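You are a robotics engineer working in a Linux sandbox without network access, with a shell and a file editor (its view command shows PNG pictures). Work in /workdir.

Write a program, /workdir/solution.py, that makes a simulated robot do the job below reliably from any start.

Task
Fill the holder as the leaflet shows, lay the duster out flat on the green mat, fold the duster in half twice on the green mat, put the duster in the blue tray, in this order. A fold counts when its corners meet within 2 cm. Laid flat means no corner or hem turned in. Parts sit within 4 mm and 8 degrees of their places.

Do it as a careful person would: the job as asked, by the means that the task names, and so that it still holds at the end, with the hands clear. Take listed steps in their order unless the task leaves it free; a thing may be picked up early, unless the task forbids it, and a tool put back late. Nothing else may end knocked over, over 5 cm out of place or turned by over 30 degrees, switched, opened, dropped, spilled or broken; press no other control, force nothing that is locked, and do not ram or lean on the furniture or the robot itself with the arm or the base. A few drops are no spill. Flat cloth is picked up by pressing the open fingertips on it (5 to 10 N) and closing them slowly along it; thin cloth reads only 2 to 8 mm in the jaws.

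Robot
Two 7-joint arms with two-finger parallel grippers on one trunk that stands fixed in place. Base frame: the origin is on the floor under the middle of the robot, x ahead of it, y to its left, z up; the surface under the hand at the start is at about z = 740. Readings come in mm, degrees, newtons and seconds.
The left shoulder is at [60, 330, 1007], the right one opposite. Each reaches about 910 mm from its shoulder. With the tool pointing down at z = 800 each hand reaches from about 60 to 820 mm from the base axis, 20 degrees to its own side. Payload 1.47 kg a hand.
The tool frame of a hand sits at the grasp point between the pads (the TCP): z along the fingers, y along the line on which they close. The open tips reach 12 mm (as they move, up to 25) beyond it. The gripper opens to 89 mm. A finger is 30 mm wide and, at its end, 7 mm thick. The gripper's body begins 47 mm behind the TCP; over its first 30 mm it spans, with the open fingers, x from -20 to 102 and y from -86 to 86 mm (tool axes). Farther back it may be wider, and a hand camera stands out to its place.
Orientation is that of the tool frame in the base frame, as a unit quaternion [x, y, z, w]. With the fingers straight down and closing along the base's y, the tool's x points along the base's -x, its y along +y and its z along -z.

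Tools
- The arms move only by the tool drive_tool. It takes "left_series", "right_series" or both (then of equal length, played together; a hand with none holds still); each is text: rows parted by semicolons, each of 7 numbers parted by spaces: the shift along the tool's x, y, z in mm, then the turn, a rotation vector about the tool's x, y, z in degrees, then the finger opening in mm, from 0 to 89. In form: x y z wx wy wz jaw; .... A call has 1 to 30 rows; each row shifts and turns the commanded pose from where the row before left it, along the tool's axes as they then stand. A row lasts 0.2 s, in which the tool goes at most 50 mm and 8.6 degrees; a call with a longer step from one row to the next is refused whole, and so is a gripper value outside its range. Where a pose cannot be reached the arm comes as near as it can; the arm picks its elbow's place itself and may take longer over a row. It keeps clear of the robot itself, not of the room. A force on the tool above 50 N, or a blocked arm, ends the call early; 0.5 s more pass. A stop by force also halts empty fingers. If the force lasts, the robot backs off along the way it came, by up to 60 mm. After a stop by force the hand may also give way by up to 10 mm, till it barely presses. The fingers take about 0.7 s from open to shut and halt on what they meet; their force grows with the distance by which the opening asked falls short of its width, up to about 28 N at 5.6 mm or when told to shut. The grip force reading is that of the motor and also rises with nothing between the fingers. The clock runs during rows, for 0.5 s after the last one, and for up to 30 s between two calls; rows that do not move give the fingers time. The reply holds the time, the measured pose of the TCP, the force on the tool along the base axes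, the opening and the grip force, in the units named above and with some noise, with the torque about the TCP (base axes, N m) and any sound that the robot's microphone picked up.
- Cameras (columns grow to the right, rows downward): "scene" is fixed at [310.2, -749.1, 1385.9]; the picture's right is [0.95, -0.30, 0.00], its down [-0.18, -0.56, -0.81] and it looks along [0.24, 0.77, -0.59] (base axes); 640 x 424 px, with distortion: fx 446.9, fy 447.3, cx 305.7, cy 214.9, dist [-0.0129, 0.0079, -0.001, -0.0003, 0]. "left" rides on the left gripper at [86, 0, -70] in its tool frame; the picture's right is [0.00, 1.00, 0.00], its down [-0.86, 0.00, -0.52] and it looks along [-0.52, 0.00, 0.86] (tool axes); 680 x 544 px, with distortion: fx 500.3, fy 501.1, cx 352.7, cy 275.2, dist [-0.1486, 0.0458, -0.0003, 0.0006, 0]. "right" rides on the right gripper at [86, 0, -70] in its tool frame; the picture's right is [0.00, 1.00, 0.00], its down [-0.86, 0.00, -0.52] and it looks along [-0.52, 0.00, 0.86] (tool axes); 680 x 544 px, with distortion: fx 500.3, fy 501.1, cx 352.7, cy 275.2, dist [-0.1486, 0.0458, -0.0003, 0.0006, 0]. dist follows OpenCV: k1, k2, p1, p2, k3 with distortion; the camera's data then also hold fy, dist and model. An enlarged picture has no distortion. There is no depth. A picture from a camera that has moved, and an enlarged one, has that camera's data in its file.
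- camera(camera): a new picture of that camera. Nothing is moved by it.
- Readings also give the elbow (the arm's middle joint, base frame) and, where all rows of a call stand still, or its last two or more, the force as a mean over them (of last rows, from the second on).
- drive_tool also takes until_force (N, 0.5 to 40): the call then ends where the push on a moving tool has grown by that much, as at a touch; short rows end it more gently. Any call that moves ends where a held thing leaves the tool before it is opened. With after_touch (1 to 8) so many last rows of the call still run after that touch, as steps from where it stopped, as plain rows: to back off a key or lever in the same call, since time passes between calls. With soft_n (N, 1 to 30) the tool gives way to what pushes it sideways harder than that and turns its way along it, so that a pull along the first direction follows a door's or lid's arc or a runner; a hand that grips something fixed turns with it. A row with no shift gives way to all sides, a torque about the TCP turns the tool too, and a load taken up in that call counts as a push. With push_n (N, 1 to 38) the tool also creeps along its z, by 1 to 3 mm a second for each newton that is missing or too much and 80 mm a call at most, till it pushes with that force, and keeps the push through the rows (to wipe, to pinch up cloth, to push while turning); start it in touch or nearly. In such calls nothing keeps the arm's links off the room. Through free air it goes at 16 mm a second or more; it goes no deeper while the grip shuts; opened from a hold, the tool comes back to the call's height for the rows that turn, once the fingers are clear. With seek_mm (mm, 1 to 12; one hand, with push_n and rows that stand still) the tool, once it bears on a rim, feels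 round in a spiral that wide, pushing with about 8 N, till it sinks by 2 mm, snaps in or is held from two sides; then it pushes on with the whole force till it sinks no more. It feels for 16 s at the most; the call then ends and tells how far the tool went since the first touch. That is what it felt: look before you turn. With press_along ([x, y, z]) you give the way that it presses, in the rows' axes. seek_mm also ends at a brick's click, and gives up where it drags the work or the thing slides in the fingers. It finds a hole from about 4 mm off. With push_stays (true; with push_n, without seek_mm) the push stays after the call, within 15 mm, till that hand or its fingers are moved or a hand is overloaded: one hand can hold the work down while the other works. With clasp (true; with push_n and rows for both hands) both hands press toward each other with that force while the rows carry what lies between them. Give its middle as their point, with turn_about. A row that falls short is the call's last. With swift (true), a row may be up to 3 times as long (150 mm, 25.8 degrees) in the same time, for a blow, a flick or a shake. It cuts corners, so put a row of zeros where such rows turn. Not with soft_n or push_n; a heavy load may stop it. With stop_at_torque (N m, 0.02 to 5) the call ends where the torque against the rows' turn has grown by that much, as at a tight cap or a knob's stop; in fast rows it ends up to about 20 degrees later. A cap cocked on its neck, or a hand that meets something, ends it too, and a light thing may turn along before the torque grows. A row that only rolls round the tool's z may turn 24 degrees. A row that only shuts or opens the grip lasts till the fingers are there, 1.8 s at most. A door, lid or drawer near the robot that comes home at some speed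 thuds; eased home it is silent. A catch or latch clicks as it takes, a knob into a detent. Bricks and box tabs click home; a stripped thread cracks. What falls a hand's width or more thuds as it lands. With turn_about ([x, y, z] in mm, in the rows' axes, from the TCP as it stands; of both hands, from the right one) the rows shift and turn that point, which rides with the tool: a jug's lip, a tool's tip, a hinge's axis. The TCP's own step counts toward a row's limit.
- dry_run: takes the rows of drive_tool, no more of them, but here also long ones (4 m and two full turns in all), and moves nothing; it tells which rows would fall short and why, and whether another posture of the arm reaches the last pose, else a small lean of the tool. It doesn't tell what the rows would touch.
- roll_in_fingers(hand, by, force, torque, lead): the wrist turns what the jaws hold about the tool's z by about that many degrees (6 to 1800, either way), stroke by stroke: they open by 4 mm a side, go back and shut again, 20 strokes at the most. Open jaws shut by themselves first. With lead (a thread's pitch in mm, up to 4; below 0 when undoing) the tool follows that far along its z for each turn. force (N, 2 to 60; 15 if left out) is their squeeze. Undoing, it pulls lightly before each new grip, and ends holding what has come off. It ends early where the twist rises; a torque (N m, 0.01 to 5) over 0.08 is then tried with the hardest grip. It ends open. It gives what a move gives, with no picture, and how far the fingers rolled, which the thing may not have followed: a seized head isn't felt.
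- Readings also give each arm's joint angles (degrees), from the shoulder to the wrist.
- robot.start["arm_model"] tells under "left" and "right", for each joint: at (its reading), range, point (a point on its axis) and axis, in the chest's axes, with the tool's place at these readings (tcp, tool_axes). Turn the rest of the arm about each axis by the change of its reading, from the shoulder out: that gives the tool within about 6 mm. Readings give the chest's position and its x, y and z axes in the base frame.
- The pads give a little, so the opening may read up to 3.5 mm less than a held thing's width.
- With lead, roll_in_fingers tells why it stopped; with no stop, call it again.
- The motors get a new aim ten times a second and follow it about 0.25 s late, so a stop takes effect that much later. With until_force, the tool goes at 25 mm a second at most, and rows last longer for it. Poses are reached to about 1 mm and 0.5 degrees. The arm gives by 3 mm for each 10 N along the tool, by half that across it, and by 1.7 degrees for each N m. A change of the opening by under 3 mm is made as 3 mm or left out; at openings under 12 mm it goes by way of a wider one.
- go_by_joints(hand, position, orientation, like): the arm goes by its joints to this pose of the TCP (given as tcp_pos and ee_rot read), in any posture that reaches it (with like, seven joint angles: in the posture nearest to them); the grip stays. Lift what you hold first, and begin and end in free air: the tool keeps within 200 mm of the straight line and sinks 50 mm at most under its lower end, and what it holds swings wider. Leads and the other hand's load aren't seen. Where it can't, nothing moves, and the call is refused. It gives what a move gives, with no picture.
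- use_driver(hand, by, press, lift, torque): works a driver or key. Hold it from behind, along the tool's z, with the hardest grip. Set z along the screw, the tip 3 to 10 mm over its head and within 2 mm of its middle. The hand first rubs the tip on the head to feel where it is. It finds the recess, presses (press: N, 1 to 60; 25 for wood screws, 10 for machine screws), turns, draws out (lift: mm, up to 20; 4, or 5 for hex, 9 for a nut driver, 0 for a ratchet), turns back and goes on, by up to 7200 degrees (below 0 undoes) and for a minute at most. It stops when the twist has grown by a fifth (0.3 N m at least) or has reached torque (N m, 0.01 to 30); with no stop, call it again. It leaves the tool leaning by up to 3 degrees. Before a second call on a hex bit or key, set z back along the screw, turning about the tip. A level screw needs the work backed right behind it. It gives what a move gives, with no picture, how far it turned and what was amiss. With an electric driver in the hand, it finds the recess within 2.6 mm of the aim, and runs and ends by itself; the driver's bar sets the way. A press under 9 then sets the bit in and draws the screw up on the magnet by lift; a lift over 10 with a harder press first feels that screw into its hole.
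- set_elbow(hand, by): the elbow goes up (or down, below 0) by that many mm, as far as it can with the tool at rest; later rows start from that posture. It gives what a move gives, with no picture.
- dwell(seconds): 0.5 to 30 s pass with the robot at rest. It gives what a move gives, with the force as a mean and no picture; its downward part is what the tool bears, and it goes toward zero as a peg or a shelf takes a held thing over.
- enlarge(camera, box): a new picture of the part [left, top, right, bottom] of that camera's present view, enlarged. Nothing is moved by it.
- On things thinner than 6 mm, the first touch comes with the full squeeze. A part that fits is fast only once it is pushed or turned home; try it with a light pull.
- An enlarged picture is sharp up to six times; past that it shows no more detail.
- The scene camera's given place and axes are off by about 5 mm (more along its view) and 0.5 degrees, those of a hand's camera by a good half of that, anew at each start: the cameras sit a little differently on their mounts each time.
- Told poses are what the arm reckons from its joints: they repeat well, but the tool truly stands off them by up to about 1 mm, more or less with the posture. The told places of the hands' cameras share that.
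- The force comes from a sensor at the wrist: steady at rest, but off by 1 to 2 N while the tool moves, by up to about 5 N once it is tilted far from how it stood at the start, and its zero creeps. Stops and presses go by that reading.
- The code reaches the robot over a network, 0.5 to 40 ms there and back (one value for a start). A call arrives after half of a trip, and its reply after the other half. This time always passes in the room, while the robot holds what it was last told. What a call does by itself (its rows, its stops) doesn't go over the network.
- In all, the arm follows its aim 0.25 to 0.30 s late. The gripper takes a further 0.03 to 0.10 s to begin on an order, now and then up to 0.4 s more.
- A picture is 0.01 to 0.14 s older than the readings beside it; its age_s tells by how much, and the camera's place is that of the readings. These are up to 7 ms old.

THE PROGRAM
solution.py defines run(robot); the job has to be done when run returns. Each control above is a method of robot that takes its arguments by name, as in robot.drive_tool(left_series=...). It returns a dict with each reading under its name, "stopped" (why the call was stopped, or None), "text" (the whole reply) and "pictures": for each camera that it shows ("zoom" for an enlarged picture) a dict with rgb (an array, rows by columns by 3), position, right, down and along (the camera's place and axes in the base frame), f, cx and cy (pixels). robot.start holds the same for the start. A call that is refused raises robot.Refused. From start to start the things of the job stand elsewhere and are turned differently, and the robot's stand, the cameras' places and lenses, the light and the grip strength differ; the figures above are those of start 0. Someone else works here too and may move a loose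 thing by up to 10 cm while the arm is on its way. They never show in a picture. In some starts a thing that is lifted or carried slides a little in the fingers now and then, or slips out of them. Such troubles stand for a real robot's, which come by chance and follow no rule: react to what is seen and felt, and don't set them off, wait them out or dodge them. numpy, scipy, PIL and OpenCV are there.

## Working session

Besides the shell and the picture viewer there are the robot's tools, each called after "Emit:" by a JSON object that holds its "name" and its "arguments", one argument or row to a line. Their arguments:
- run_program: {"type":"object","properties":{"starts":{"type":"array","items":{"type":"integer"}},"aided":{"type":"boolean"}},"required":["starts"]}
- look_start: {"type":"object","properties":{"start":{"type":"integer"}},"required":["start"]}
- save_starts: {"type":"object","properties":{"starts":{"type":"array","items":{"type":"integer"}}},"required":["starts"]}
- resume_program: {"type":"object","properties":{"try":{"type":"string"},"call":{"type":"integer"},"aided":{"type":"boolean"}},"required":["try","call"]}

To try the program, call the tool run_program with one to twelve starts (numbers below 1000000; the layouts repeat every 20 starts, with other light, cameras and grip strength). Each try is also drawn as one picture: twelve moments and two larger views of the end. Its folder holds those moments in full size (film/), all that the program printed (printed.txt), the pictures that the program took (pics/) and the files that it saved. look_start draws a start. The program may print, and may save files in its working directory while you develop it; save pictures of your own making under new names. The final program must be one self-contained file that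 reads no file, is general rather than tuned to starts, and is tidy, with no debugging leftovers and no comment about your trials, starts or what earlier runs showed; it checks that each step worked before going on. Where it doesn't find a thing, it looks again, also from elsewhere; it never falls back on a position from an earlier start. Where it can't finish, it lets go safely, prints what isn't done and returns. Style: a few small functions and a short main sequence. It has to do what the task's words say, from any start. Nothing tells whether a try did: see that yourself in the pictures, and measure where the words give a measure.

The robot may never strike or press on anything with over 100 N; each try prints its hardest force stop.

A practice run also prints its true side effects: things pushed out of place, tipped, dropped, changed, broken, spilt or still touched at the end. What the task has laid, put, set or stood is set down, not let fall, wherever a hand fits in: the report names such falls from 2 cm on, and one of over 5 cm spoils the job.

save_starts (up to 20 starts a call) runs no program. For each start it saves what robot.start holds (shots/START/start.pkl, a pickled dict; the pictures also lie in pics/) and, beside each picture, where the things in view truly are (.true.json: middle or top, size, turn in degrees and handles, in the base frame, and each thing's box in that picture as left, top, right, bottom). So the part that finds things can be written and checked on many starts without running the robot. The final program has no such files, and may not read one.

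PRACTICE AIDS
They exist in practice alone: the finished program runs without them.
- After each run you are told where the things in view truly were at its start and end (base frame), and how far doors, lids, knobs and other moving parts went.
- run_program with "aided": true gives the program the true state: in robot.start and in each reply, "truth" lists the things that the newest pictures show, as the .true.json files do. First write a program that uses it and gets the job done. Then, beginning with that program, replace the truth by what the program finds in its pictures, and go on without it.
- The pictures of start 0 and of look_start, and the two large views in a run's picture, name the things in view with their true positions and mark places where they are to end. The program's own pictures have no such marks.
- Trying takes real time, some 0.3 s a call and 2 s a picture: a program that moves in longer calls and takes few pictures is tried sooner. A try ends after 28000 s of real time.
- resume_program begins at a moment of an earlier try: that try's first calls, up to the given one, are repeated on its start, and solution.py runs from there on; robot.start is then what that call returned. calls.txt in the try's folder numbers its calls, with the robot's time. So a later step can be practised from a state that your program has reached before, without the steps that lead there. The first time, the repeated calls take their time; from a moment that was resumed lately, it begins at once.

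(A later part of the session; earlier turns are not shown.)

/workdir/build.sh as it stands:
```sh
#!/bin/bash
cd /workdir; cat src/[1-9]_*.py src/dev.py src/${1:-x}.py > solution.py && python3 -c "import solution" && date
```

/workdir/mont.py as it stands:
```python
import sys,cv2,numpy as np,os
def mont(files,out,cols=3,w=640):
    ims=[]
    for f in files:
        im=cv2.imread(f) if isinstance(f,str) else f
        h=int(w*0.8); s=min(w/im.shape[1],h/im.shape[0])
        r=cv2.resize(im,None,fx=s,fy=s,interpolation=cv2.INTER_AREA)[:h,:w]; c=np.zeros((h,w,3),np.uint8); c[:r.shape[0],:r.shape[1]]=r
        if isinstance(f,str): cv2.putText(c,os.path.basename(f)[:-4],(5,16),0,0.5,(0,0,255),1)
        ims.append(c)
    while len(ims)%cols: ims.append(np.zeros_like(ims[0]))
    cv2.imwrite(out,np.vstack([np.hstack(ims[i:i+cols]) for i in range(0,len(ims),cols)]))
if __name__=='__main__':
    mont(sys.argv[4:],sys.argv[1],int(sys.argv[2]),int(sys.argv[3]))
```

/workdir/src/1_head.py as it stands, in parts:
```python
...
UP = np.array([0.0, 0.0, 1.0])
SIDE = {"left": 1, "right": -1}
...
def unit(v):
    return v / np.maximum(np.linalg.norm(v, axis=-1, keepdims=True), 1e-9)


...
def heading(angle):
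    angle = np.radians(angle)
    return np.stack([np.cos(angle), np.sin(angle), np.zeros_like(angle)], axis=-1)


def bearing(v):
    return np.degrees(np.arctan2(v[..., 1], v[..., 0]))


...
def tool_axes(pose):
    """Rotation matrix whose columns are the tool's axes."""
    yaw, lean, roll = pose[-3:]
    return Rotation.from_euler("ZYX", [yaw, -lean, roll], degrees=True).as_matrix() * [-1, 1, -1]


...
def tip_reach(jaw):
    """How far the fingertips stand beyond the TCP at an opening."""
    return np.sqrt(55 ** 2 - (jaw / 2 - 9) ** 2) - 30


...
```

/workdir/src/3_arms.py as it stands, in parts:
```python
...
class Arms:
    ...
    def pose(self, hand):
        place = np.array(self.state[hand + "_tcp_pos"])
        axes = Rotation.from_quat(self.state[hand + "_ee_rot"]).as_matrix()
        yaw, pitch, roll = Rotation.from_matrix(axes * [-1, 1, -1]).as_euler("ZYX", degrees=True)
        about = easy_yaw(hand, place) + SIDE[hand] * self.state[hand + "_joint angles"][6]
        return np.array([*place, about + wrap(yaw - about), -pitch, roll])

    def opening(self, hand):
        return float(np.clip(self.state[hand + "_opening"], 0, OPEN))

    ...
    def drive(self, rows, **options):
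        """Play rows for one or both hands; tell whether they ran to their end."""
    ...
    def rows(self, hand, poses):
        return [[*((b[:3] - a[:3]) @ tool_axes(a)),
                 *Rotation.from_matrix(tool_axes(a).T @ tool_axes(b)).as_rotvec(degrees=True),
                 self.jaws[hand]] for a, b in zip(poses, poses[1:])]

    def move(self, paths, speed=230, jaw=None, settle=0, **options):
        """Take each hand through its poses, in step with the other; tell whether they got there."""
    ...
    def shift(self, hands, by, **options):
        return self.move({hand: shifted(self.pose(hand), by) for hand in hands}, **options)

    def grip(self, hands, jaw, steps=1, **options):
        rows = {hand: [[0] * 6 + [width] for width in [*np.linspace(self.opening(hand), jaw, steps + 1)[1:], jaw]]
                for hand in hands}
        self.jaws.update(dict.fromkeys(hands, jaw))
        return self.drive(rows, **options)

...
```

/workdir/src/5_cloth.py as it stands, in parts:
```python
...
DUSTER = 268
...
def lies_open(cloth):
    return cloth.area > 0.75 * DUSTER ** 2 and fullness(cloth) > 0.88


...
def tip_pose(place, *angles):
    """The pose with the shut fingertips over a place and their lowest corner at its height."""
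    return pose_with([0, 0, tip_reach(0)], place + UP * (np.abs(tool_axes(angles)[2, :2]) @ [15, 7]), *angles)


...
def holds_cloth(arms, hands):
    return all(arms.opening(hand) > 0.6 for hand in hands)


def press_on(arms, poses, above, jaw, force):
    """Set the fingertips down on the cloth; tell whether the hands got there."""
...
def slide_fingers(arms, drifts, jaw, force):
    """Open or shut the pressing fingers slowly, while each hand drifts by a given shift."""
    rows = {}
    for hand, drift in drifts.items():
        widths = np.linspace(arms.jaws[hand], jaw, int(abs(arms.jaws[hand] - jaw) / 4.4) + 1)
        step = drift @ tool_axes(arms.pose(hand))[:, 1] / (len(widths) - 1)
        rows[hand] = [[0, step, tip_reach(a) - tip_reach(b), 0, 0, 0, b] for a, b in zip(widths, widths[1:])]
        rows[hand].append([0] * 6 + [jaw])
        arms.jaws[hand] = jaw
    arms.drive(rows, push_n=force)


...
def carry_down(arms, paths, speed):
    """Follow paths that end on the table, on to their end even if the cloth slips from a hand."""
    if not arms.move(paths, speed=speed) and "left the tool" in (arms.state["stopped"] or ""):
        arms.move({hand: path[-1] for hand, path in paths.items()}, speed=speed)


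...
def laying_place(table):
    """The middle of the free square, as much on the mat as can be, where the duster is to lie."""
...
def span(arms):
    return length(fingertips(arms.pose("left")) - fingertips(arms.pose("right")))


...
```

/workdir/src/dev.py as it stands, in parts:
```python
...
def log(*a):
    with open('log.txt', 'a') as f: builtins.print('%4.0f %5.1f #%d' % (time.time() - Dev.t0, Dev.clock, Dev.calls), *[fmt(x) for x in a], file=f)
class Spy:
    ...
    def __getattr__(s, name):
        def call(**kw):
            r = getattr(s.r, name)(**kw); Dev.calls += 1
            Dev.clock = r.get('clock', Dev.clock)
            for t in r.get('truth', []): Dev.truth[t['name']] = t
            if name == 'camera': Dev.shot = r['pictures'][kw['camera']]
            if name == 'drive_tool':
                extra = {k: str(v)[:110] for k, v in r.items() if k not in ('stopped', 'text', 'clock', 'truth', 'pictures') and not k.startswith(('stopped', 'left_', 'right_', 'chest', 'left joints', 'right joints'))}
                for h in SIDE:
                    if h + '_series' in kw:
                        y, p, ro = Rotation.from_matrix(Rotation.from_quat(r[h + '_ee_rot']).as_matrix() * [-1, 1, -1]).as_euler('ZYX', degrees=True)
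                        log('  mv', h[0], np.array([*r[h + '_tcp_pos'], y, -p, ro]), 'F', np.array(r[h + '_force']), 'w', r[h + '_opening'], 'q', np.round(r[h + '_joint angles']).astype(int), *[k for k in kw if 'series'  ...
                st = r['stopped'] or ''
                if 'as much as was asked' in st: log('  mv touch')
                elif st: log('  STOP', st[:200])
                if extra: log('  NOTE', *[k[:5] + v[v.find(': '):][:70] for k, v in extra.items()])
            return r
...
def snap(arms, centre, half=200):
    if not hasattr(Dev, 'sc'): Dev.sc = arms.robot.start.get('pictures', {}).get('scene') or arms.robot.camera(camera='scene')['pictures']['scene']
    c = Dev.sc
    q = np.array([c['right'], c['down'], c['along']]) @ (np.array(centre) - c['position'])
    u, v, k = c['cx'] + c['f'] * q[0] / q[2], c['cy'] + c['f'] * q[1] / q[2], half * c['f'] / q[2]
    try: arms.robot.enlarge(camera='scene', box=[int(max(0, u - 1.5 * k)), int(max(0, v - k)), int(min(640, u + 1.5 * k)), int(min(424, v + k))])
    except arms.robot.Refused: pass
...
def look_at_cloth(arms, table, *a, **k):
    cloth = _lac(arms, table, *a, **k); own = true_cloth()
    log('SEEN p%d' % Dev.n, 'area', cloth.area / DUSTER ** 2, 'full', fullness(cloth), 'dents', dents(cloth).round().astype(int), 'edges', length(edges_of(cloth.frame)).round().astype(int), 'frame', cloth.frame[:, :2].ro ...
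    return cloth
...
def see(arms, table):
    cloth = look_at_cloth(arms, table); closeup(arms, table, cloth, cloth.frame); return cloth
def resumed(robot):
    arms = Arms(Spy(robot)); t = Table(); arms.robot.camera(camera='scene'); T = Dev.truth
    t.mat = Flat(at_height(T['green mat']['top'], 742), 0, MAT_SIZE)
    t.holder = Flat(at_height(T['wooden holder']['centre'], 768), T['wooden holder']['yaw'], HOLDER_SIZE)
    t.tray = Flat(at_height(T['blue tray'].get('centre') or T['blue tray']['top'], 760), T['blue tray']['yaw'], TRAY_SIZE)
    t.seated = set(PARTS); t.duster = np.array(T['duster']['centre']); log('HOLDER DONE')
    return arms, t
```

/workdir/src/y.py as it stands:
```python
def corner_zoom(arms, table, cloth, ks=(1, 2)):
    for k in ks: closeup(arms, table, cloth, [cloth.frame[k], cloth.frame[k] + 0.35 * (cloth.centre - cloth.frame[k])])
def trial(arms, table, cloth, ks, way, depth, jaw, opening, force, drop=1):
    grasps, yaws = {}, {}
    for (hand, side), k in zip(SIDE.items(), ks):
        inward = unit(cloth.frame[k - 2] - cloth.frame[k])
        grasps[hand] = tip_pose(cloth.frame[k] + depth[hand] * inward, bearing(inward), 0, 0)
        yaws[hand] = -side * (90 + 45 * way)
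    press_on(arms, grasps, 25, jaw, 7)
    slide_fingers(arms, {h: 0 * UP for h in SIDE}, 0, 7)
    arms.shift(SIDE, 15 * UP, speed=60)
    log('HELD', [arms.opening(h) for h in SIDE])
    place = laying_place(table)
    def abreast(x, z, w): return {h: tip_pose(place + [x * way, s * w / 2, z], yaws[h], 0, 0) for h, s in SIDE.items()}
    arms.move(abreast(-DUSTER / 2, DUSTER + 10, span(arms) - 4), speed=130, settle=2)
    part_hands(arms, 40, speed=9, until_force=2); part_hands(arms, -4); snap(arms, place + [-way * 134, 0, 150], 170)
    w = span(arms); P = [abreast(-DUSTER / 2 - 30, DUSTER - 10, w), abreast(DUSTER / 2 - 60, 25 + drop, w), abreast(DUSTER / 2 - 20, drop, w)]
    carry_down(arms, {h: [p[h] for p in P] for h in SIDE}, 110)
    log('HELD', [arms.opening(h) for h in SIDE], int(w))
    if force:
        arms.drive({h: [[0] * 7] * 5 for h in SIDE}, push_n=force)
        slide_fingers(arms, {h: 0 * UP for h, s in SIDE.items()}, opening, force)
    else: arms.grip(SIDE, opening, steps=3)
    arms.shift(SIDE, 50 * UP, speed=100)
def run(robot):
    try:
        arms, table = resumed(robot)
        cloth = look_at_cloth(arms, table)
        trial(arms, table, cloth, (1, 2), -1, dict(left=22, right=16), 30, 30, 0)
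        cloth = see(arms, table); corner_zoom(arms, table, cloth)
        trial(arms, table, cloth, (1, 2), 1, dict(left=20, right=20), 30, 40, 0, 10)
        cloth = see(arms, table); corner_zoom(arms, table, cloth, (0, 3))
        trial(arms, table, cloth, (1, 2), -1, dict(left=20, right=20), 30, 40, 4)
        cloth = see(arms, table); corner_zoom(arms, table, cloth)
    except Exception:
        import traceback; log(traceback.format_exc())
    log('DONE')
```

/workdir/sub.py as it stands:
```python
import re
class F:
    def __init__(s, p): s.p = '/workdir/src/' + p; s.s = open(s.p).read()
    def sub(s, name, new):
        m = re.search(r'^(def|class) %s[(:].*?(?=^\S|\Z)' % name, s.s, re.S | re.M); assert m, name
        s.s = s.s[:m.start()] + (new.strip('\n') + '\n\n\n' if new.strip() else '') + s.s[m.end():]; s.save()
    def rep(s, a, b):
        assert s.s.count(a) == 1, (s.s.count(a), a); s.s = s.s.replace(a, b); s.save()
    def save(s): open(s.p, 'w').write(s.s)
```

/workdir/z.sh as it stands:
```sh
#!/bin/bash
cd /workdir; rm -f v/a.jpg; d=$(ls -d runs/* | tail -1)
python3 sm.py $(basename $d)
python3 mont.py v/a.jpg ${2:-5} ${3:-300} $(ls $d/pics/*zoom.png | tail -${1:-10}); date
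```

View /workdir/v/a.jpg

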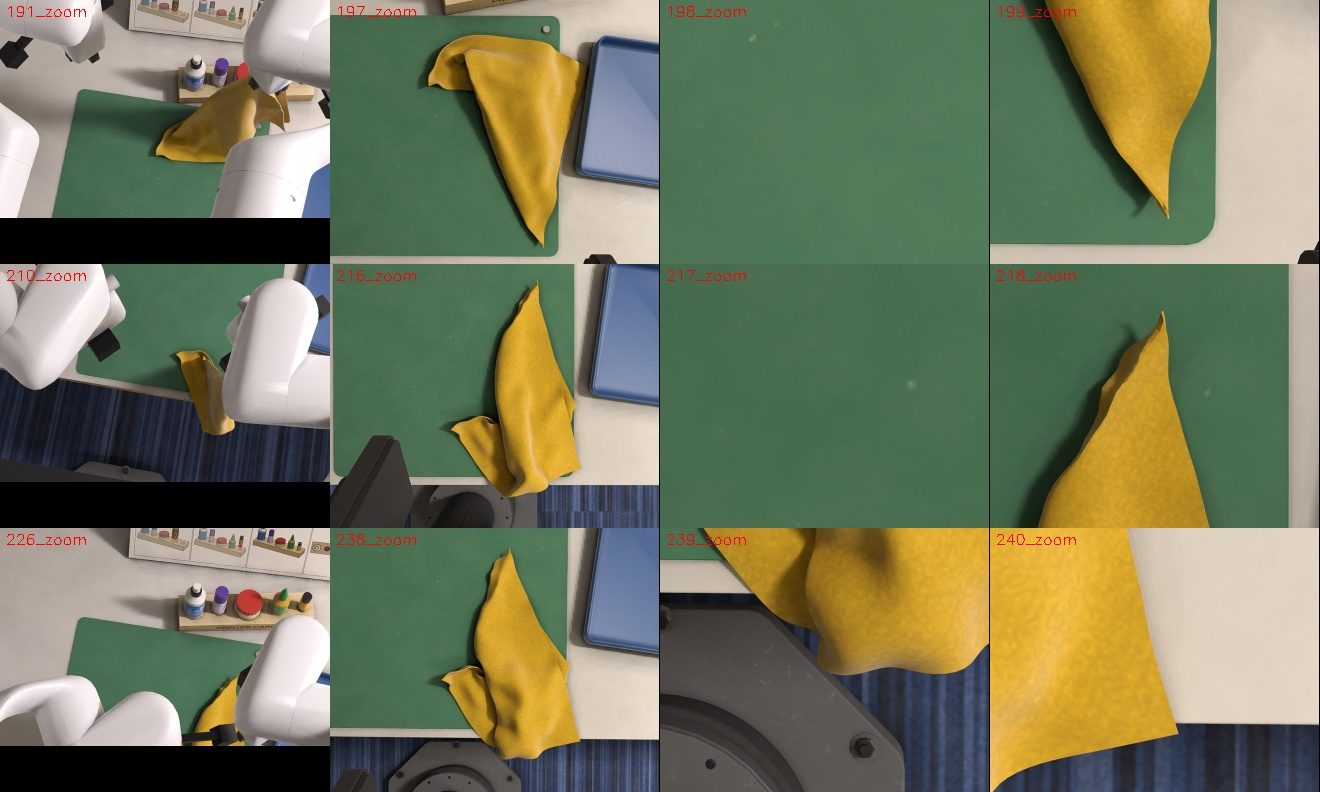

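```bash
cd /workdir && grep -E " #([5-9]|10) " runs/017_start58/log.txt | cut -c10-150; echo; grep -E " #(4[0-6]) " runs/017_start58/log.txt | cut -c10-250
```

```text
9 #5   mv l [365.6,22.5,794.7,-46.2,-0.0,0.0] F [-0.3,-0.3,0.1] w 30.40 q [-58,-51,99,131,63,59,136]
9 #5   mv r [349.8,-222.5,795.0,43.6,-0.1,0.4] F [-0.2,0.4,-0.4] w 30.40 q [-42,-23,69,159,39,36,129]
0 #6   mv l [365.5,22.2,768.6,-46.2,0.1,0.0] F [-0.1,0.1,1.4] w 30.40 q [-60,-52,104,131,66,57,134] until_force
0 #6   mv r [350.4,-222.7,768.5,43.6,0.1,-0.0] F [-0.3,-0.3,2.7] w 30.40 q [-52,-15,80,160,34,26,132] until_force
0 #6   mv touch
6 #7   mv l [365.8,22.1,768.3,-46.2,0.3,-0.0] F [-2.2,1.3,7.6] w 30.40 q [-61,-52,104,131,66,56,134] push_n
6 #7   mv r [350.4,-222.7,768.4,43.6,0.1,0.1] F [-0.2,-0.2,4.5] w 30.40 q [-52,-15,80,160,34,26,132] push_n
9 #8   mv l [366.0,21.3,767.8,-46.3,0.4,0.4] F [-0.2,-0.5,6.5] w 0.00 q [-60,-52,104,131,66,56,134] push_n
9 #8   mv r [351.4,-221.0,768.2,43.8,0.1,-0.0] F [-1.2,1.3,7.9] w 2.40 q [-53,-14,81,160,33,26,133] push_n
8 #9   mv l [365.3,22.9,779.2,-46.3,0.2,0.3] F [0.0,-0.1,-0.3] w 0.00 q [-59,-52,102,131,65,57,135]
8 #9   mv r [349.7,-223.0,781.7,43.7,-0.2,-0.2] F [0.5,-0.3,-0.7] w 2.40 q [-46,-19,73,160,37,31,131]
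8 #9 HELD (0.00 2.40)
0 #10   mv l [601.8,24.5,1047.6,-44.6,-0.3,-0.1] F [-0.3,0.1,0.0] w 0.00 q [-118,-50,106,55,49,101,144]
0 #10   mv r [600.8,-220.2,1049.1,44.7,0.3,0.1] F [0.2,0.0,-0.8] w 2.40 q [-118,-28,112,84,26,85,130]

0 #40   mv l [303.5,-153.0,850.8,-12.5,-0.0,0.3] F [-0.1,-0.1,-0.1] w 29.60 q [22,30,47,108,-27,54,-111]
0 #40   mv r [339.2,-266.4,840.4,48.2,-0.2,0.2] F [0.5,0.3,-0.4] w 29.60 q [-38,-38,55,161,40,51,115]
0 #40   NOTE left : the arm would meet the other arm; short by 12.0 mm and 0.0 degrees)
2 #41   mv l [302.9,-152.1,828.4,-12.5,-0.2,0.4] F [-0.4,0.1,0.0] w 0.00 q [23,32,46,109,-29,52,-110] push_n
2 #41   mv r [339.8,-266.1,817.4,48.6,0.2,0.1] F [0.3,0.2,-0.3] w 0.00 q [-39,-33,59,162,41,44,114] push_n
7 #42   mv l [300.8,-151.3,877.2,-12.6,-0.2,0.7] F [-0.2,0.2,-0.1] w 0.00 q [20,27,49,107,-24,58,-113]
7 #42   mv r [339.2,-266.3,832.5,48.6,0.1,-0.0] F [0.3,0.3,-0.5] w 0.00 q [-38,-36,56,162,41,49,114]
7 #42 HELD (0.00 0.00)
1 #43   mv l [387.0,-125.0,959.8,108.4,-6.8,-7.1] F [-0.5,2.0,1.3] w 0.00 q [30,13,28,106,-14,55,-6]
1 #43   mv r [456.9,-225.4,933.1,46.6,-5.0,6.1] F [0.9,4.9,2.2] w 0.00 q [-65,-13,75,125,16,68,135]
1 #43   STOP stopped in row 18 (right hand): the force on the tool passed its limit at 67 N (the readings are from after the stop) (hand on the other arm); the commanded pose is now the measured one
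1 #43   NOTE stopsN
0 #44   mv l [384.4,-106.6,956.3,109.8,-5.3,-5.1] F [-0.1,-0.2,0.3] w 0.00 q [28,11,28,108,-11,56,-8] until_force
0 #44   mv r [458.1,-250.9,930.2,46.2,-3.8,4.9] F [0.4,0.5,0.0] w 0.00 q [-63,-16,69,127,18,66,130] until_force
0 #44   NOTE stopsN
8 #45   mv l [384.6,-108.7,956.5,109.8,-5.2,-5.0] F [-0.1,-0.1,0.1] w 0.00 q [28,12,28,108,-11,56,-8]
8 #45   mv r [459.0,-249.6,930.2,46.2,-3.8,4.9] F [0.3,0.4,-0.1] w 0.00 q [-63,-16,70,127,17,66,131]
8 #45   NOTE stopsN
```

```bash
cd /workdir && sed -i "s/not k.startswith(('stopped', /not k.startswith(('stop', /" src/dev.py && python3 - <<'E'
from sub import F
F('y.py').sub('run','''
def run(robot):
    try:
        arms, table = resumed(robot)
        cloth = look_at_cloth(arms, table)
        for depth, jaw in ((22, 30), (28, 36)):
            grasps = {}
            for (hand, side), k in zip(SIDE.items(), (1, 2)):
                inward = unit(cloth.frame[k - 2] - cloth.frame[k])
                grasps[hand] = tip_pose(cloth.frame[k] + depth * inward, bearing(inward), 0, 0)
            z = lambda: arms.robot.enlarge(camera='left', box=[240, 250, 470, 480])
            press_on(arms, grasps, 25, jaw, 7); z()
            for j in (jaw - 10, 10, 0):
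                slide_fingers(arms, {h: 0 * UP for h in SIDE}, j, 7); z()
            arms.shift(SIDE, 15 * UP, speed=60); z()
            log('HELD', [arms.opening(h) for h in SIDE])
            arms.shift(SIDE, -10 * UP, speed=60)
            arms.grip(SIDE, 30, steps=3); arms.shift(SIDE, 25 * UP, speed=60); z()
            cloth = look_at_cloth(arms, table)
    except Exception:
        import traceback; log(traceback.format_exc())
    log('DONE')
''')
E
./build.sh y
```

```text
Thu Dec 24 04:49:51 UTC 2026
```

Emit:
{"name": "resume_program", "arguments": {
  "try": "008_start58",
  "call": 143,
  "aided": true
}}

```text
start 58: the program ran to its end; ended at 329 s after 44 calls; force stops 0; side effects: none; picture: runs/018_start58/film.png
truly, at the start (base frame, mm): wooden holder middle [718.0, -214.0, 753.0], turned -79.0 degrees; spray bottle middle [570.0, -135.0, 799.0], turned -26.0 degrees; glue stick middle [432.0, 47.0, 786.0], turned -43.0 degrees; grease pot middle [448.0, -167.0, 766.0], turned 41.0 degrees; oil bottle middle [640.0, 37.0, 791.0], turned 105.0 degrees; nozzle tube middle [596.0, -204.0, 774.0], turned 29.0 degrees; duster middle [507.0, 184.0, 754.0], its own corners [[608.0, 199.0, 743.0], [581.0, 147.0, 764.0], [398.0, 104.0, 741.0], [480.0, 267.0, 741.0]], 25% lying open; green mat top [497.0, -98.0, 742.0], turned -90.0 degrees; blue tray top [525.0, -395.0, 744.0], turned -98.0 degrees; blue tray middle [525.0, -395.0, 751.0], turned -98.0 degrees
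truly, at the end (base frame, mm): wooden holder middle [718.0, -214.0, 753.0], turned -79.0 degrees; spray bottle middle [701.0, -125.0, 806.0], turned -26.0 degrees; glue stick middle [710.0, -167.0, 793.0], turned -3.0 degrees; grease pot middle [719.0, -217.0, 773.0], turned 80.0 degrees; oil bottle middle [727.0, -269.0, 798.0], turned 14.0 degrees; nozzle tube middle [737.0, -311.0, 781.0], turned 109.0 degrees; duster middle [469.0, -95.0, 745.0], its own corners [[594.0, 52.0, 757.0], [334.0, 28.0, 744.0], [340.0, -234.0, 762.0], [598.0, -220.0, 744.0]], 88% lying open; green mat top [497.0, -98.0, 742.0], turned -90.0 degrees; blue tray top [525.0, -395.0, 744.0], turned -98.0 degrees
```

```bash
cd /workdir && ./z.sh 12 6 280
```

```text
== 018_start58 holder 2 263.4 #2 pokes 0 seats 0 ups 0 stops 0 notes 0; end 127 329.2 #44
#4 p1 a.03/.97 f.97 d[3,2,4,5] e[278,272,274,275] own-frame[[-9,0,12],[0,0,0],[3,2,0],[1,8,1]] 
(0.0 2.0)#22 p2 a.00/.94 f.94 d[3,1,0,5] e[275,265,266,279] own-frame[[-10,0,13],[-2,1,0],[0,-2,11],[0,7,1]] 
(2.0 2.4)#44 p3 a.94/.88 f.90 d[3,1,1,4] e[269,265,263,279] own-frame[[-10,-1,14],[-2,-1,1],[3,2,19],[-2,6,1]]
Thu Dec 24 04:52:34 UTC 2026
```

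View /workdir/v/a.jpg

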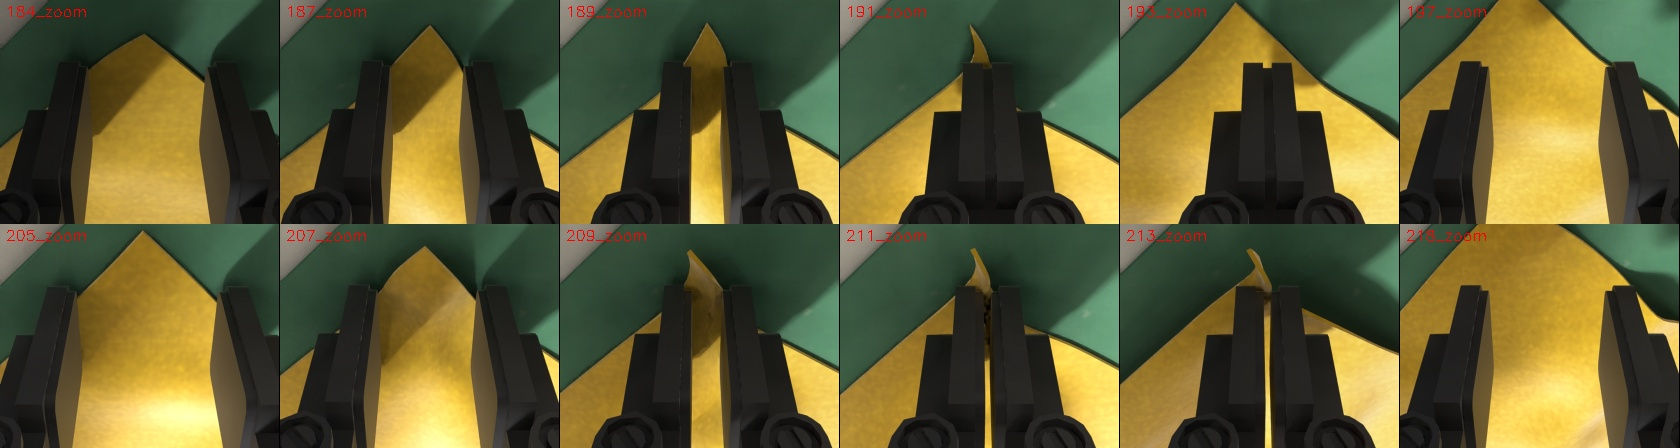

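```bash
cd /workdir && python3 - <<'E'
from sub import F
f=F('y.py')
f.rep("    place = laying_place(table)\n","    place = laying_place(table); assert holds_cloth(arms, SIDE) and lies_open(cloth)\n")
f.sub('run','''
def run(robot):
    try:
        arms, table = resumed(robot)
        cloth = look_at_cloth(arms, table)
        trial(arms, table, cloth, (1, 2), 1, dict(left=27, right=24), 40, 40, 0, 10)
        cloth = see(arms, table); corner_zoom(arms, table, cloth, (0, 3))
        trial(arms, table, cloth, (1, 2), -1, dict(left=27, right=27), 40, 50, 4)
        cloth = see(arms, table); corner_zoom(arms, table, cloth)
        for step in (fold_first, fold_second, put_away):
            step(arms, table, cloth); cloth = see(arms, table)
    except Exception:
        import traceback; log(traceback.format_exc())
    log('DONE')
''')
E
./build.sh y
```

```text
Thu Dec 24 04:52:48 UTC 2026
```

Emit:
{"name": "resume_program", "arguments": {
  "try": "008_start58",
  "call": 143,
  "aided": true
}}

```text
start 58: the program ran to its end; ended at 327 s after 30 calls; force stops 0; side effects: duster is still touched; picture: runs/019_start58/film.png
truly, at the start (base frame, mm): wooden holder middle [718.0, -214.0, 753.0], turned -79.0 degrees; spray bottle middle [570.0, -135.0, 799.0], turned -26.0 degrees; glue stick middle [432.0, 47.0, 786.0], turned -43.0 degrees; grease pot middle [448.0, -167.0, 766.0], turned 41.0 degrees; oil bottle middle [640.0, 37.0, 791.0], turned 105.0 degrees; nozzle tube middle [596.0, -204.0, 774.0], turned 29.0 degrees; duster middle [507.0, 184.0, 754.0], its own corners [[608.0, 199.0, 743.0], [581.0, 147.0, 764.0], [398.0, 104.0, 741.0], [480.0, 267.0, 741.0]], 25% lying open; green mat top [497.0, -98.0, 742.0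], turned -90.0 degrees; blue tray top [525.0, -395.0, 744.0], turned -98.0 degrees; blue tray middle [525.0, -395.0, 751.0], turned -98.0 degrees
truly, at the end (base frame, mm): wooden holder middle [718.0, -214.0, 753.0], turned -79.0 degrees; spray bottle middle [701.0, -125.0, 806.0], turned -26.0 degrees; glue stick middle [710.0, -167.0, 793.0], turned -3.0 degrees; grease pot middle [719.0, -217.0, 773.0], turned 80.0 degrees; oil bottle middle [727.0, -269.0, 798.0], turned 14.0 degrees; nozzle tube middle [737.0, -311.0, 781.0], turned 109.0 degrees; duster middle [476.0, -102.0, 749.0], its own corners [[339.0, 29.0, 763.0], [544.0, 27.0, 762.0], [565.0, -233.0, 774.0], [403.0, -229.0, 743.0]], 75% lying open; green mat top [497.0, -98.0, 742.0], turned -90.0 degrees; blue tray top [525.0, -395.0, 744.0], turned -98.0 degrees; blue tray middle [525.0, -395.0, 751.0], turned -98.0 degrees
```

```bash
cd /workdir && ./z.sh 11 4 330
```

```text
== 019_start58 holder 3 263.4 #2 pokes 0 seats 0 ups 0 stops 0 notes 0; end 148 327.2 #30
#4 p1 a.03/.97 f.97 d[3,3,4,4] e[279,273,274,275] own-frame[[-9,0,12],[0,0,0],[3,3,0],[1,8,1]] 
(4.0 2.8)(1.6 2.4) 240#21 p2 a.88/.83 f.84 d[5,4,30,14] e[252,278,232,270] own-frame[[-34,-7,14],[3,-1,3],[41,32,1],[-16,-1,8]] 
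(2.4 2.8)!Traceback (most recent call last):   File "solution.py", line 1520, in run
    trial(arms, table, cloth, (1, 2), -1, dict(left=27, right=27), 40, 50, 4)
    ~~~~~^^^^^^^^^^^^^^^^^^^^^^^^^^^^^^^^^^^^^^^^^^^^^^^^^^^^^^^^^^^^^^^^^^^^
  File "solution.py", line 1502, in trial
    place = laying_place(table); assert holds_cloth(arms, SIDE) and lies_open(cloth)
                                        ^^^^^^^^^^^^^^^^^^^^^^^^^^^^^^^^^^^^^^^^^^^^
AssertionError
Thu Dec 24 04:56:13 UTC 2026
```

View /workdir/v/a.jpg

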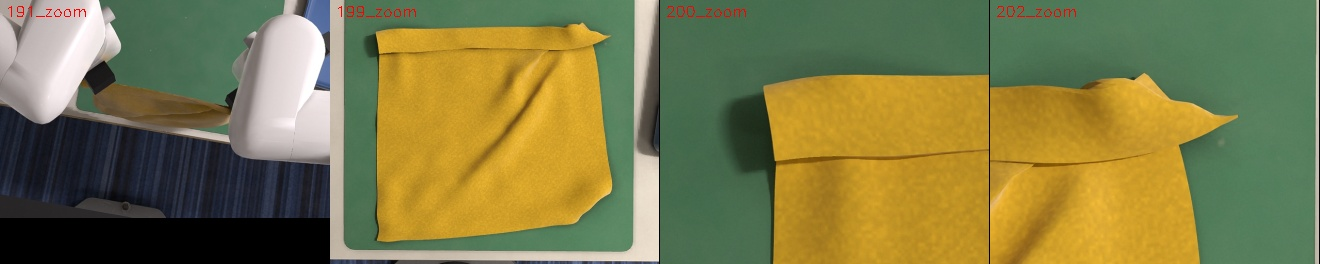

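```bash
cd /workdir && python3 - <<'E'
from sub import F
f=F('y.py')
f.rep('''        trial(arms, table, cloth, (1, 2), 1, dict(left=27, right=24), 40, 40, 0, 10)
        cloth = see(arms, table); corner_zoom(arms, table, cloth, (0, 3))
''','')
E
./build.sh y
```

```text
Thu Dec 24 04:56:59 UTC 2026
```

Emit:
{"name": "resume_program", "arguments": {
  "try": "008_start58",
  "call": 143,
  "aided": true
}}

```text
start 58: the program ran to its end; ended at 407 s after 66 calls; force stops 0; side effects: none; picture: runs/020_start58/film.png
truly, at the start (base frame, mm): wooden holder middle [718.0, -214.0, 753.0], turned -79.0 degrees; spray bottle middle [570.0, -135.0, 799.0], turned -26.0 degrees; glue stick middle [432.0, 47.0, 786.0], turned -43.0 degrees; grease pot middle [448.0, -167.0, 766.0], turned 41.0 degrees; oil bottle middle [640.0, 37.0, 791.0], turned 105.0 degrees; nozzle tube middle [596.0, -204.0, 774.0], turned 29.0 degrees; duster middle [507.0, 184.0, 754.0], its own corners [[608.0, 199.0, 743.0], [581.0, 147.0, 764.0], [398.0, 104.0, 741.0], [480.0, 267.0, 741.0]], 25% lying open; green mat top [497.0, -98.0, 742.0], turned -90.0 degrees; blue tray top [525.0, -395.0, 744.0], turned -98.0 degrees; blue tray middle [525.0, -395.0, 751.0], turned -98.0 degrees
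truly, at the end (base frame, mm): wooden holder middle [718.0, -214.0, 753.0], turned -79.0 degrees; spray bottle middle [701.0, -125.0, 806.0], turned -26.0 degrees; glue stick middle [710.0, -167.0, 793.0], turned -3.0 degrees; grease pot middle [719.0, -217.0, 773.0], turned 80.0 degrees; oil bottle middle [727.0, -269.0, 798.0], turned 14.0 degrees; nozzle tube middle [737.0, -311.0, 781.0], turned 109.0 degrees; duster middle [493.0, -347.0, 756.0], its own corners [[595.0, -476.0, 759.0], [534.0, -251.0, 743.0], [471.0, -192.0, 743.0], [552.0, -350.0, 745.0]], 43% lying open; green mat top [497.0, -98.0, 742.0], turned -90.0 degrees; blue tray top [523.0, -410.0, 744.0], turned -98.0 degrees; blue tray middle [523.0, -410.0, 751.0], turned -98.0 degrees
```

```bash
cd /workdir && ./z.sh 7 4 330
```

```text
== 020_start58 holder 3 263.5 #2 pokes 0 seats 0 ups 0 stops 0 notes 0; end 383 406.3 #66
#4 p1 a.03/.97 f.97 d[2,3,4,5] e[278,273,273,276] own-frame[[-9,1,12],[0,0,0],[3,3,0],[1,9,1]] 
(2.4 2.8)!STOP stopped in row 7 (right hand): the held thing left the tool; the commanded pose is now the meas !NOTE left : joint 3, 7 at its end (1 is at the shoulder); short by 1.0 mm and 3. (2.4 0.0) 225#25 p2 a.30/.32 !miss (4.0 0.4) 223>fold_first False #38 p3 a.34/.33 d[9,31,10,43] e[147,278,74,254] GAP[[77,24,163],[59,216,22]] 
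(2.8) >fold_second #52 p5 a.35/.33 d[7,23,40,55] e[160,250,160,209] GAP 216 [[-111,-47,0],[20,-99,0],[98,-101,16]] 
(2.8) >put_away #65 p6 a.44/.43 d[67,28,25,2] e[144,306,120,311] GAP 310 [[-63,59,0],[18,-99,2],[61,-225,16]]
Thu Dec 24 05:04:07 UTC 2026
```

View /workdir/v/a.jpg

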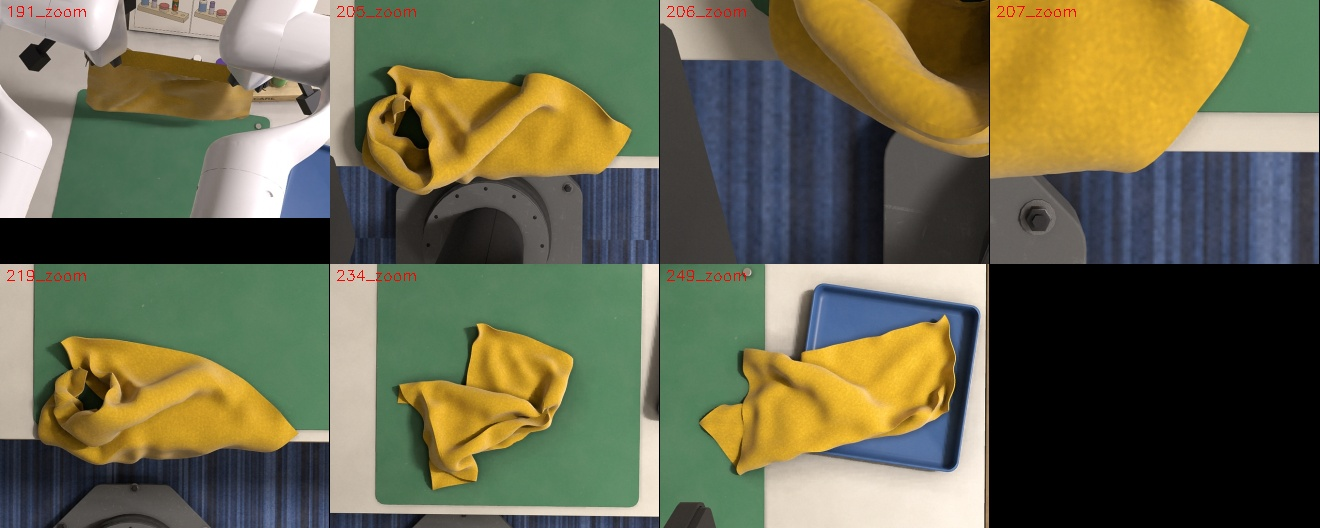

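```bash
cd /workdir && grep -E " #([7-9]|1[0-9]) " runs/020_start58/log.txt | cut -c6-170; python3 mont.py v/a.jpg 1 800 runs/020_start58/pics/191_zoom.png
```

```text
274.4 #7   mv l [368.4,18.5,767.4,-46.1,0.3,-0.0] F [-0.9,1.5,7.1] w 40.80 q [-61,-52,105,130,66,56,135] push_n
274.4 #7   mv r [358.5,-215.9,767.8,43.7,0.1,0.1] F [-0.6,-0.3,5.1] w 39.60 q [-58,-13,85,158,30,26,135] push_n
282.2 #8   mv l [368.1,15.3,768.2,-46.3,1.0,0.0] F [-0.2,-4.8,6.8] w 2.40 q [-61,-52,105,130,67,55,135] push_n
282.2 #8   mv r [359.7,-213.3,768.3,43.8,0.6,-0.0] F [-0.2,3.8,6.8] w 2.80 q [-58,-12,85,158,31,25,135] push_n
283.1 #9   mv l [366.7,15.7,779.1,-46.3,0.7,-0.1] F [-0.6,-5.3,-0.5] w 2.40 q [-60,-51,103,131,65,57,136]
283.1 #9   mv r [358.3,-213.7,780.6,43.9,0.5,0.0] F [0.4,5.0,-0.8] w 2.80 q [-49,-16,77,158,34,30,133]
283.1 #9 HELD (2.40 2.80)
287.1 #10   mv l [602.7,14.5,1046.9,-45.0,-0.3,0.0] F [-0.3,-2.4,-0.2] w 2.40 q [-119,-51,108,52,49,101,146]
287.1 #10   mv r [601.9,-212.1,1046.7,44.6,-0.5,0.1] F [0.2,2.7,-0.7] w 2.80 q [-118,-29,113,83,27,86,131]
288.4 #11   mv l [601.9,14.9,1046.8,-45.2,-0.2,-0.2] F [-0.4,-2.5,-0.2] w 2.40 q [-118,-51,107,53,49,101,145] until_force
288.4 #11   mv r [601.9,-211.9,1047.2,44.7,-0.2,0.3] F [0.1,2.6,-0.5] w 2.80 q [-118,-29,112,83,27,86,130] until_force
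288.4 #11   mv touch
289.1 #12   mv l [602.7,13.7,1047.4,-45.2,-0.5,0.0] F [-0.6,-0.8,-0.3] w 2.40 q [-119,-52,108,52,49,102,146]
289.1 #12   mv r [601.4,-211.2,1047.2,44.6,-0.3,0.2] F [0.2,1.1,-0.7] w 2.80 q [-118,-30,112,83,27,86,130]
295.7 #15   mv l [381.0,10.6,789.2,-155.0,-0.4,0.4] F [0.7,-6.2,0.1] w 2.40 q [-69,-34,114,130,47,45,37]
295.7 #15   mv r [379.6,-209.6,789.1,45.3,-0.0,-0.1] F [-0.4,6.2,-0.6] w 2.80 q [-58,-17,84,154,32,33,132]
297.5 #16   mv l [375.1,14.2,784.2,150.9,-0.1,-0.1] F [-0.2,0.1,0.1] w 2.40 q [-76,-27,122,132,37,40,-11]
297.5 #16   mv r [373.5,-212.1,784.4,45.0,-0.1,-0.3] F [0.2,0.2,-0.4] w 0.00 q [-57,-17,84,155,33,32,132]
297.5 #16   STOP stopped in row 7 (right hand): the held thing left the tool; the commanded pose is now the measured one
302.9 #17   mv l [353.9,13.9,774.1,-42.1,0.3,0.4] F [0.3,0.9,4.2] w 2.40 q [-128,-13,175,137,1,29,-176]
302.9 #17   mv r [351.4,-210.4,772.7,45.0,0.2,0.2] F [0.2,0.0,-0.4] w 0.00 q [-52,-17,82,159,37,29,131]
302.9 #17   NOTE left : joint 3, 7 at its end (1 is at the shoulder); short by 1.0 mm and 3.
302.9 #17 HELD (2.40 0.00) 225
304.4 #18   mv l [353.7,14.1,774.2,-42.1,0.2,0.3] F [-0.1,0.5,4.0] w 2.40 q [-128,-13,175,137,2,29,-176] push_n
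304.4 #18   mv r [351.8,-210.2,766.4,44.9,-0.0,0.3] F [-3.5,-1.3,8.7] w 0.00 q [-57,-15,86,159,35,27,132] push_n
310.5 #19   mv l [352.7,14.0,767.0,-41.9,0.1,0.4] F [0.0,-0.1,2.0] w 49.60 q [-127,-14,175,137,2,28,-176] push_n
310.5 #19   mv r [351.5,-210.1,765.0,45.0,-0.0,0.3] F [-1.4,-0.6,4.2] w 50.40 q [-58,-15,87,159,35,26,132] push_n
```

View /workdir/v/a.jpg

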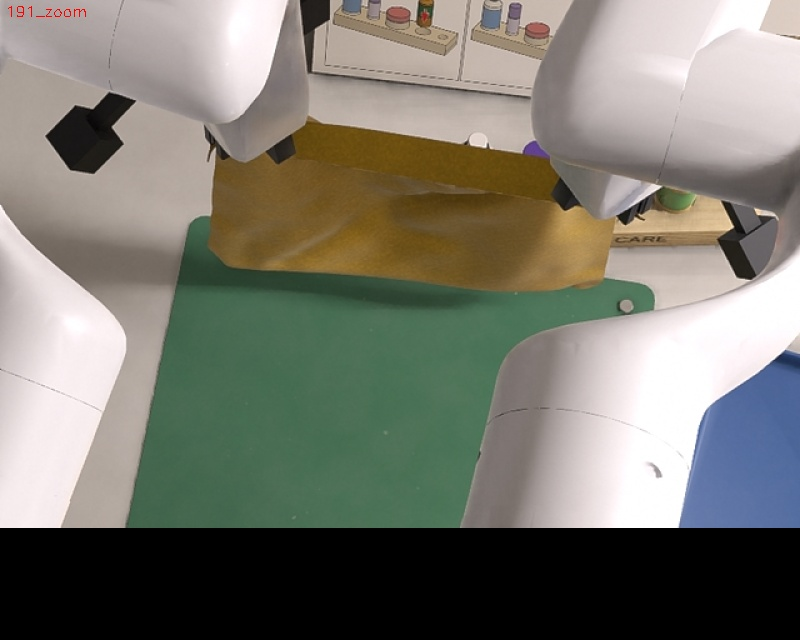

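```bash
cd /workdir && python3 - <<'E'
from sub import F
f=F('5_cloth.py')
f.rep('''        step = drift @ tool_axes(arms.pose(hand))[:, 1] / (len(widths) - 1)
        rows[hand] = [[0, step, tip_reach(a) - tip_reach(b), 0, 0, 0, b] for a, b in zip(widths, widths[1:])]
''','''        x, y, z = drift @ tool_axes(arms.pose(hand)) / (len(widths) - 1)
        rows[hand] = [[x, y, z + tip_reach(a) - tip_reach(b), 0, 0, 0, b] for a, b in zip(widths, widths[1:])]
''')
f=F('y.py')
f.sub('trial','''
def trial(arms, table, cloth, way, depth, jaw, opening, force, turn):
    grasps, yaws, inwards = {}, {}, {}
    assert lies_open(cloth)
    for (hand, side), k in zip(SIDE.items(), (1, 2) if way < 0 else (0, 3)):
        inwards[hand] = inward = unit(cloth.frame[k - 2] - cloth.frame[k])
        extra = 180 + side * turn if way < 0 else 0
        grasps[hand] = tip_pose(cloth.frame[k] + depth * inward, bearing(inward) + extra, 0, 0)
        yaws[hand] = -side * (90 + 45 * way) + extra
    press_on(arms, grasps, 25, jaw, 7)
    slide_fingers(arms, {h: inwards[h] * jaw * 0.45 for h in SIDE}, 0, 7)
    arms.shift(SIDE, 15 * UP, speed=60)
    log('HELD', [arms.opening(h) for h in SIDE])
    place = laying_place(table); assert holds_cloth(arms, SIDE)
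    def abreast(x, z, w): return {h: tip_pose(place + [x * way, s * w / 2, z], yaws[h], 0, 0) for h, s in SIDE.items()}
    w = span(arms)
    arms.move(abreast(-DUSTER / 2 - 30, DUSTER - 5, w), speed=130, settle=2); snap(arms, place + [-way * 134, 0, 150], 170)
    P = [abreast(-DUSTER / 2 + 10, DUSTER - 45, w), abreast(DUSTER / 2 - 65, 25, w), abreast(DUSTER / 2 - 32, 1, w)]
    carry_down(arms, {h: [p[h] for p in P] for h in SIDE}, 110)
    z = lambda: arms.robot.enlarge(camera='left', box=[130, 170, 580, 500]); z()
    arms.drive({h: [[0] * 7] * 4 for h in SIDE}, push_n=force)
    slide_fingers(arms, {h: -heading(-s * (90 + 45 * way)) * opening / 2 for h, s in SIDE.items()}, opening, force)
    arms.shift(SIDE, 50 * UP, speed=100)
''')
f.sub('run','''
def run(robot):
    try:
        arms, table = resumed(robot)
        cloth = look_at_cloth(arms, table)
        for way in (-1, 1, -1):
            trial(arms, table, cloth, way, 24, 40, 44, 4, 12)
            cloth = see(arms, table)
        for step in (fold_first, fold_second, put_away):
            step(arms, table, cloth); cloth = see(arms, table)
    except Exception:
        import traceback; log(traceback.format_exc()[-200:])
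    log('DONE')
''')
E
./build.sh y
```

```text
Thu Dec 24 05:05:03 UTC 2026
```

Emit:
{"name": "resume_program", "arguments": {
  "try": "008_start58",
  "call": 143,
  "aided": true
}}

```text
start 58: the program ran to its end; ended at 432 s after 87 calls; force stops 0; side effects: none; picture: runs/021_start58/film.png
truly, at the start (base frame, mm): wooden holder middle [718.0, -214.0, 753.0], turned -79.0 degrees; spray bottle middle [570.0, -135.0, 799.0], turned -26.0 degrees; glue stick middle [432.0, 47.0, 786.0], turned -43.0 degrees; grease pot middle [448.0, -167.0, 766.0], turned 41.0 degrees; oil bottle middle [640.0, 37.0, 791.0], turned 105.0 degrees; nozzle tube middle [596.0, -204.0, 774.0], turned 29.0 degrees; duster middle [507.0, 184.0, 754.0], its own corners [[608.0, 199.0, 743.0], [581.0, 147.0, 764.0], [398.0, 104.0, 741.0], [480.0, 267.0, 741.0]], 25% lying open; green mat top [497.0, -98.0, 742.0], turned -90.0 degrees; blue tray top [525.0, -395.0, 744.0], turned -98.0 degrees; blue tray middle [525.0, -395.0, 751.0], turned -98.0 degrees
truly, at the end (base frame, mm): wooden holder middle [718.0, -214.0, 753.0], turned -79.0 degrees; spray bottle middle [701.0, -125.0, 806.0], turned -26.0 degrees; glue stick middle [710.0, -167.0, 793.0], turned -3.0 degrees; grease pot middle [719.0, -217.0, 773.0], turned 80.0 degrees; oil bottle middle [727.0, -269.0, 798.0], turned 14.0 degrees; nozzle tube middle [737.0, -311.0, 781.0], turned 109.0 degrees; duster middle [520.0, -381.0, 751.0], its own corners [[474.0, -300.0, 751.0], [465.0, -315.0, 758.0], [468.0, -304.0, 745.0], [476.0, -309.0, 747.0]], 25% lying open; green mat top [497.0, -98.0, 742.0], turned -90.0 degrees; blue tray top [525.0, -395.0, 744.0], turned -98.0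 degrees; blue tray middle [525.0, -395.0, 751.0], turned -98.0 degrees
```

```bash
cd /workdir && ./z.sh 12 6 280
```

```text
== 021_start58 holder 3 263.5 #2 pokes 0 seats 0 ups 0 stops 0 notes 0; end 455 431.3 #87
#4 p1 a.03/.97 f.97 d[2,3,4,5] e[278,273,273,276] own-frame[[-9,1,12],[0,0,0],[3,3,0],[1,9,1]] 
(2.8 2.8)#19 p2 a.02/.96 f.95 d[3,3,5,6] e[269,269,278,279] own-frame[[-9,-1,12],[-1,0,0],[1,6,5],[-1,8,1]] 
(3.2 2.8)#34 p3 a.02/.97 f.96 d[3,3,2,5] e[266,273,272,279] own-frame[[-2,-1,3],[0,2,0],[1,3,5],[-2,4,2]] 
(2.8 3.2)#49 p4 a.02/.96 f.95 d[2,6,4,6] e[267,276,277,278] own-frame[[-4,-2,10],[-1,-6,4],[0,5,4],[-3,4,0]] 
(2.8 2.8) 243>fold_first #62 p5 a.53/.52 d[2,5,2,2] e[140,279,140,280] GAP[[-5,-5,3],[-4,0,3]] 
(4.4) >fold_second #74 p6 a.27/.26 d[4,4,2,2] e[140,139,140,144] GAP 16 [[-7,-9,0],[-6,6,5],[-6,2,7]] 
(4.8) >put_away #86 p7 a.26/.25 d[6,7,3,7] e[139,140,141,135] GAP 19 [[8,-5,2],[6,4,6],[-3,-11,13]]
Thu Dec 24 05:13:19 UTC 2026
```

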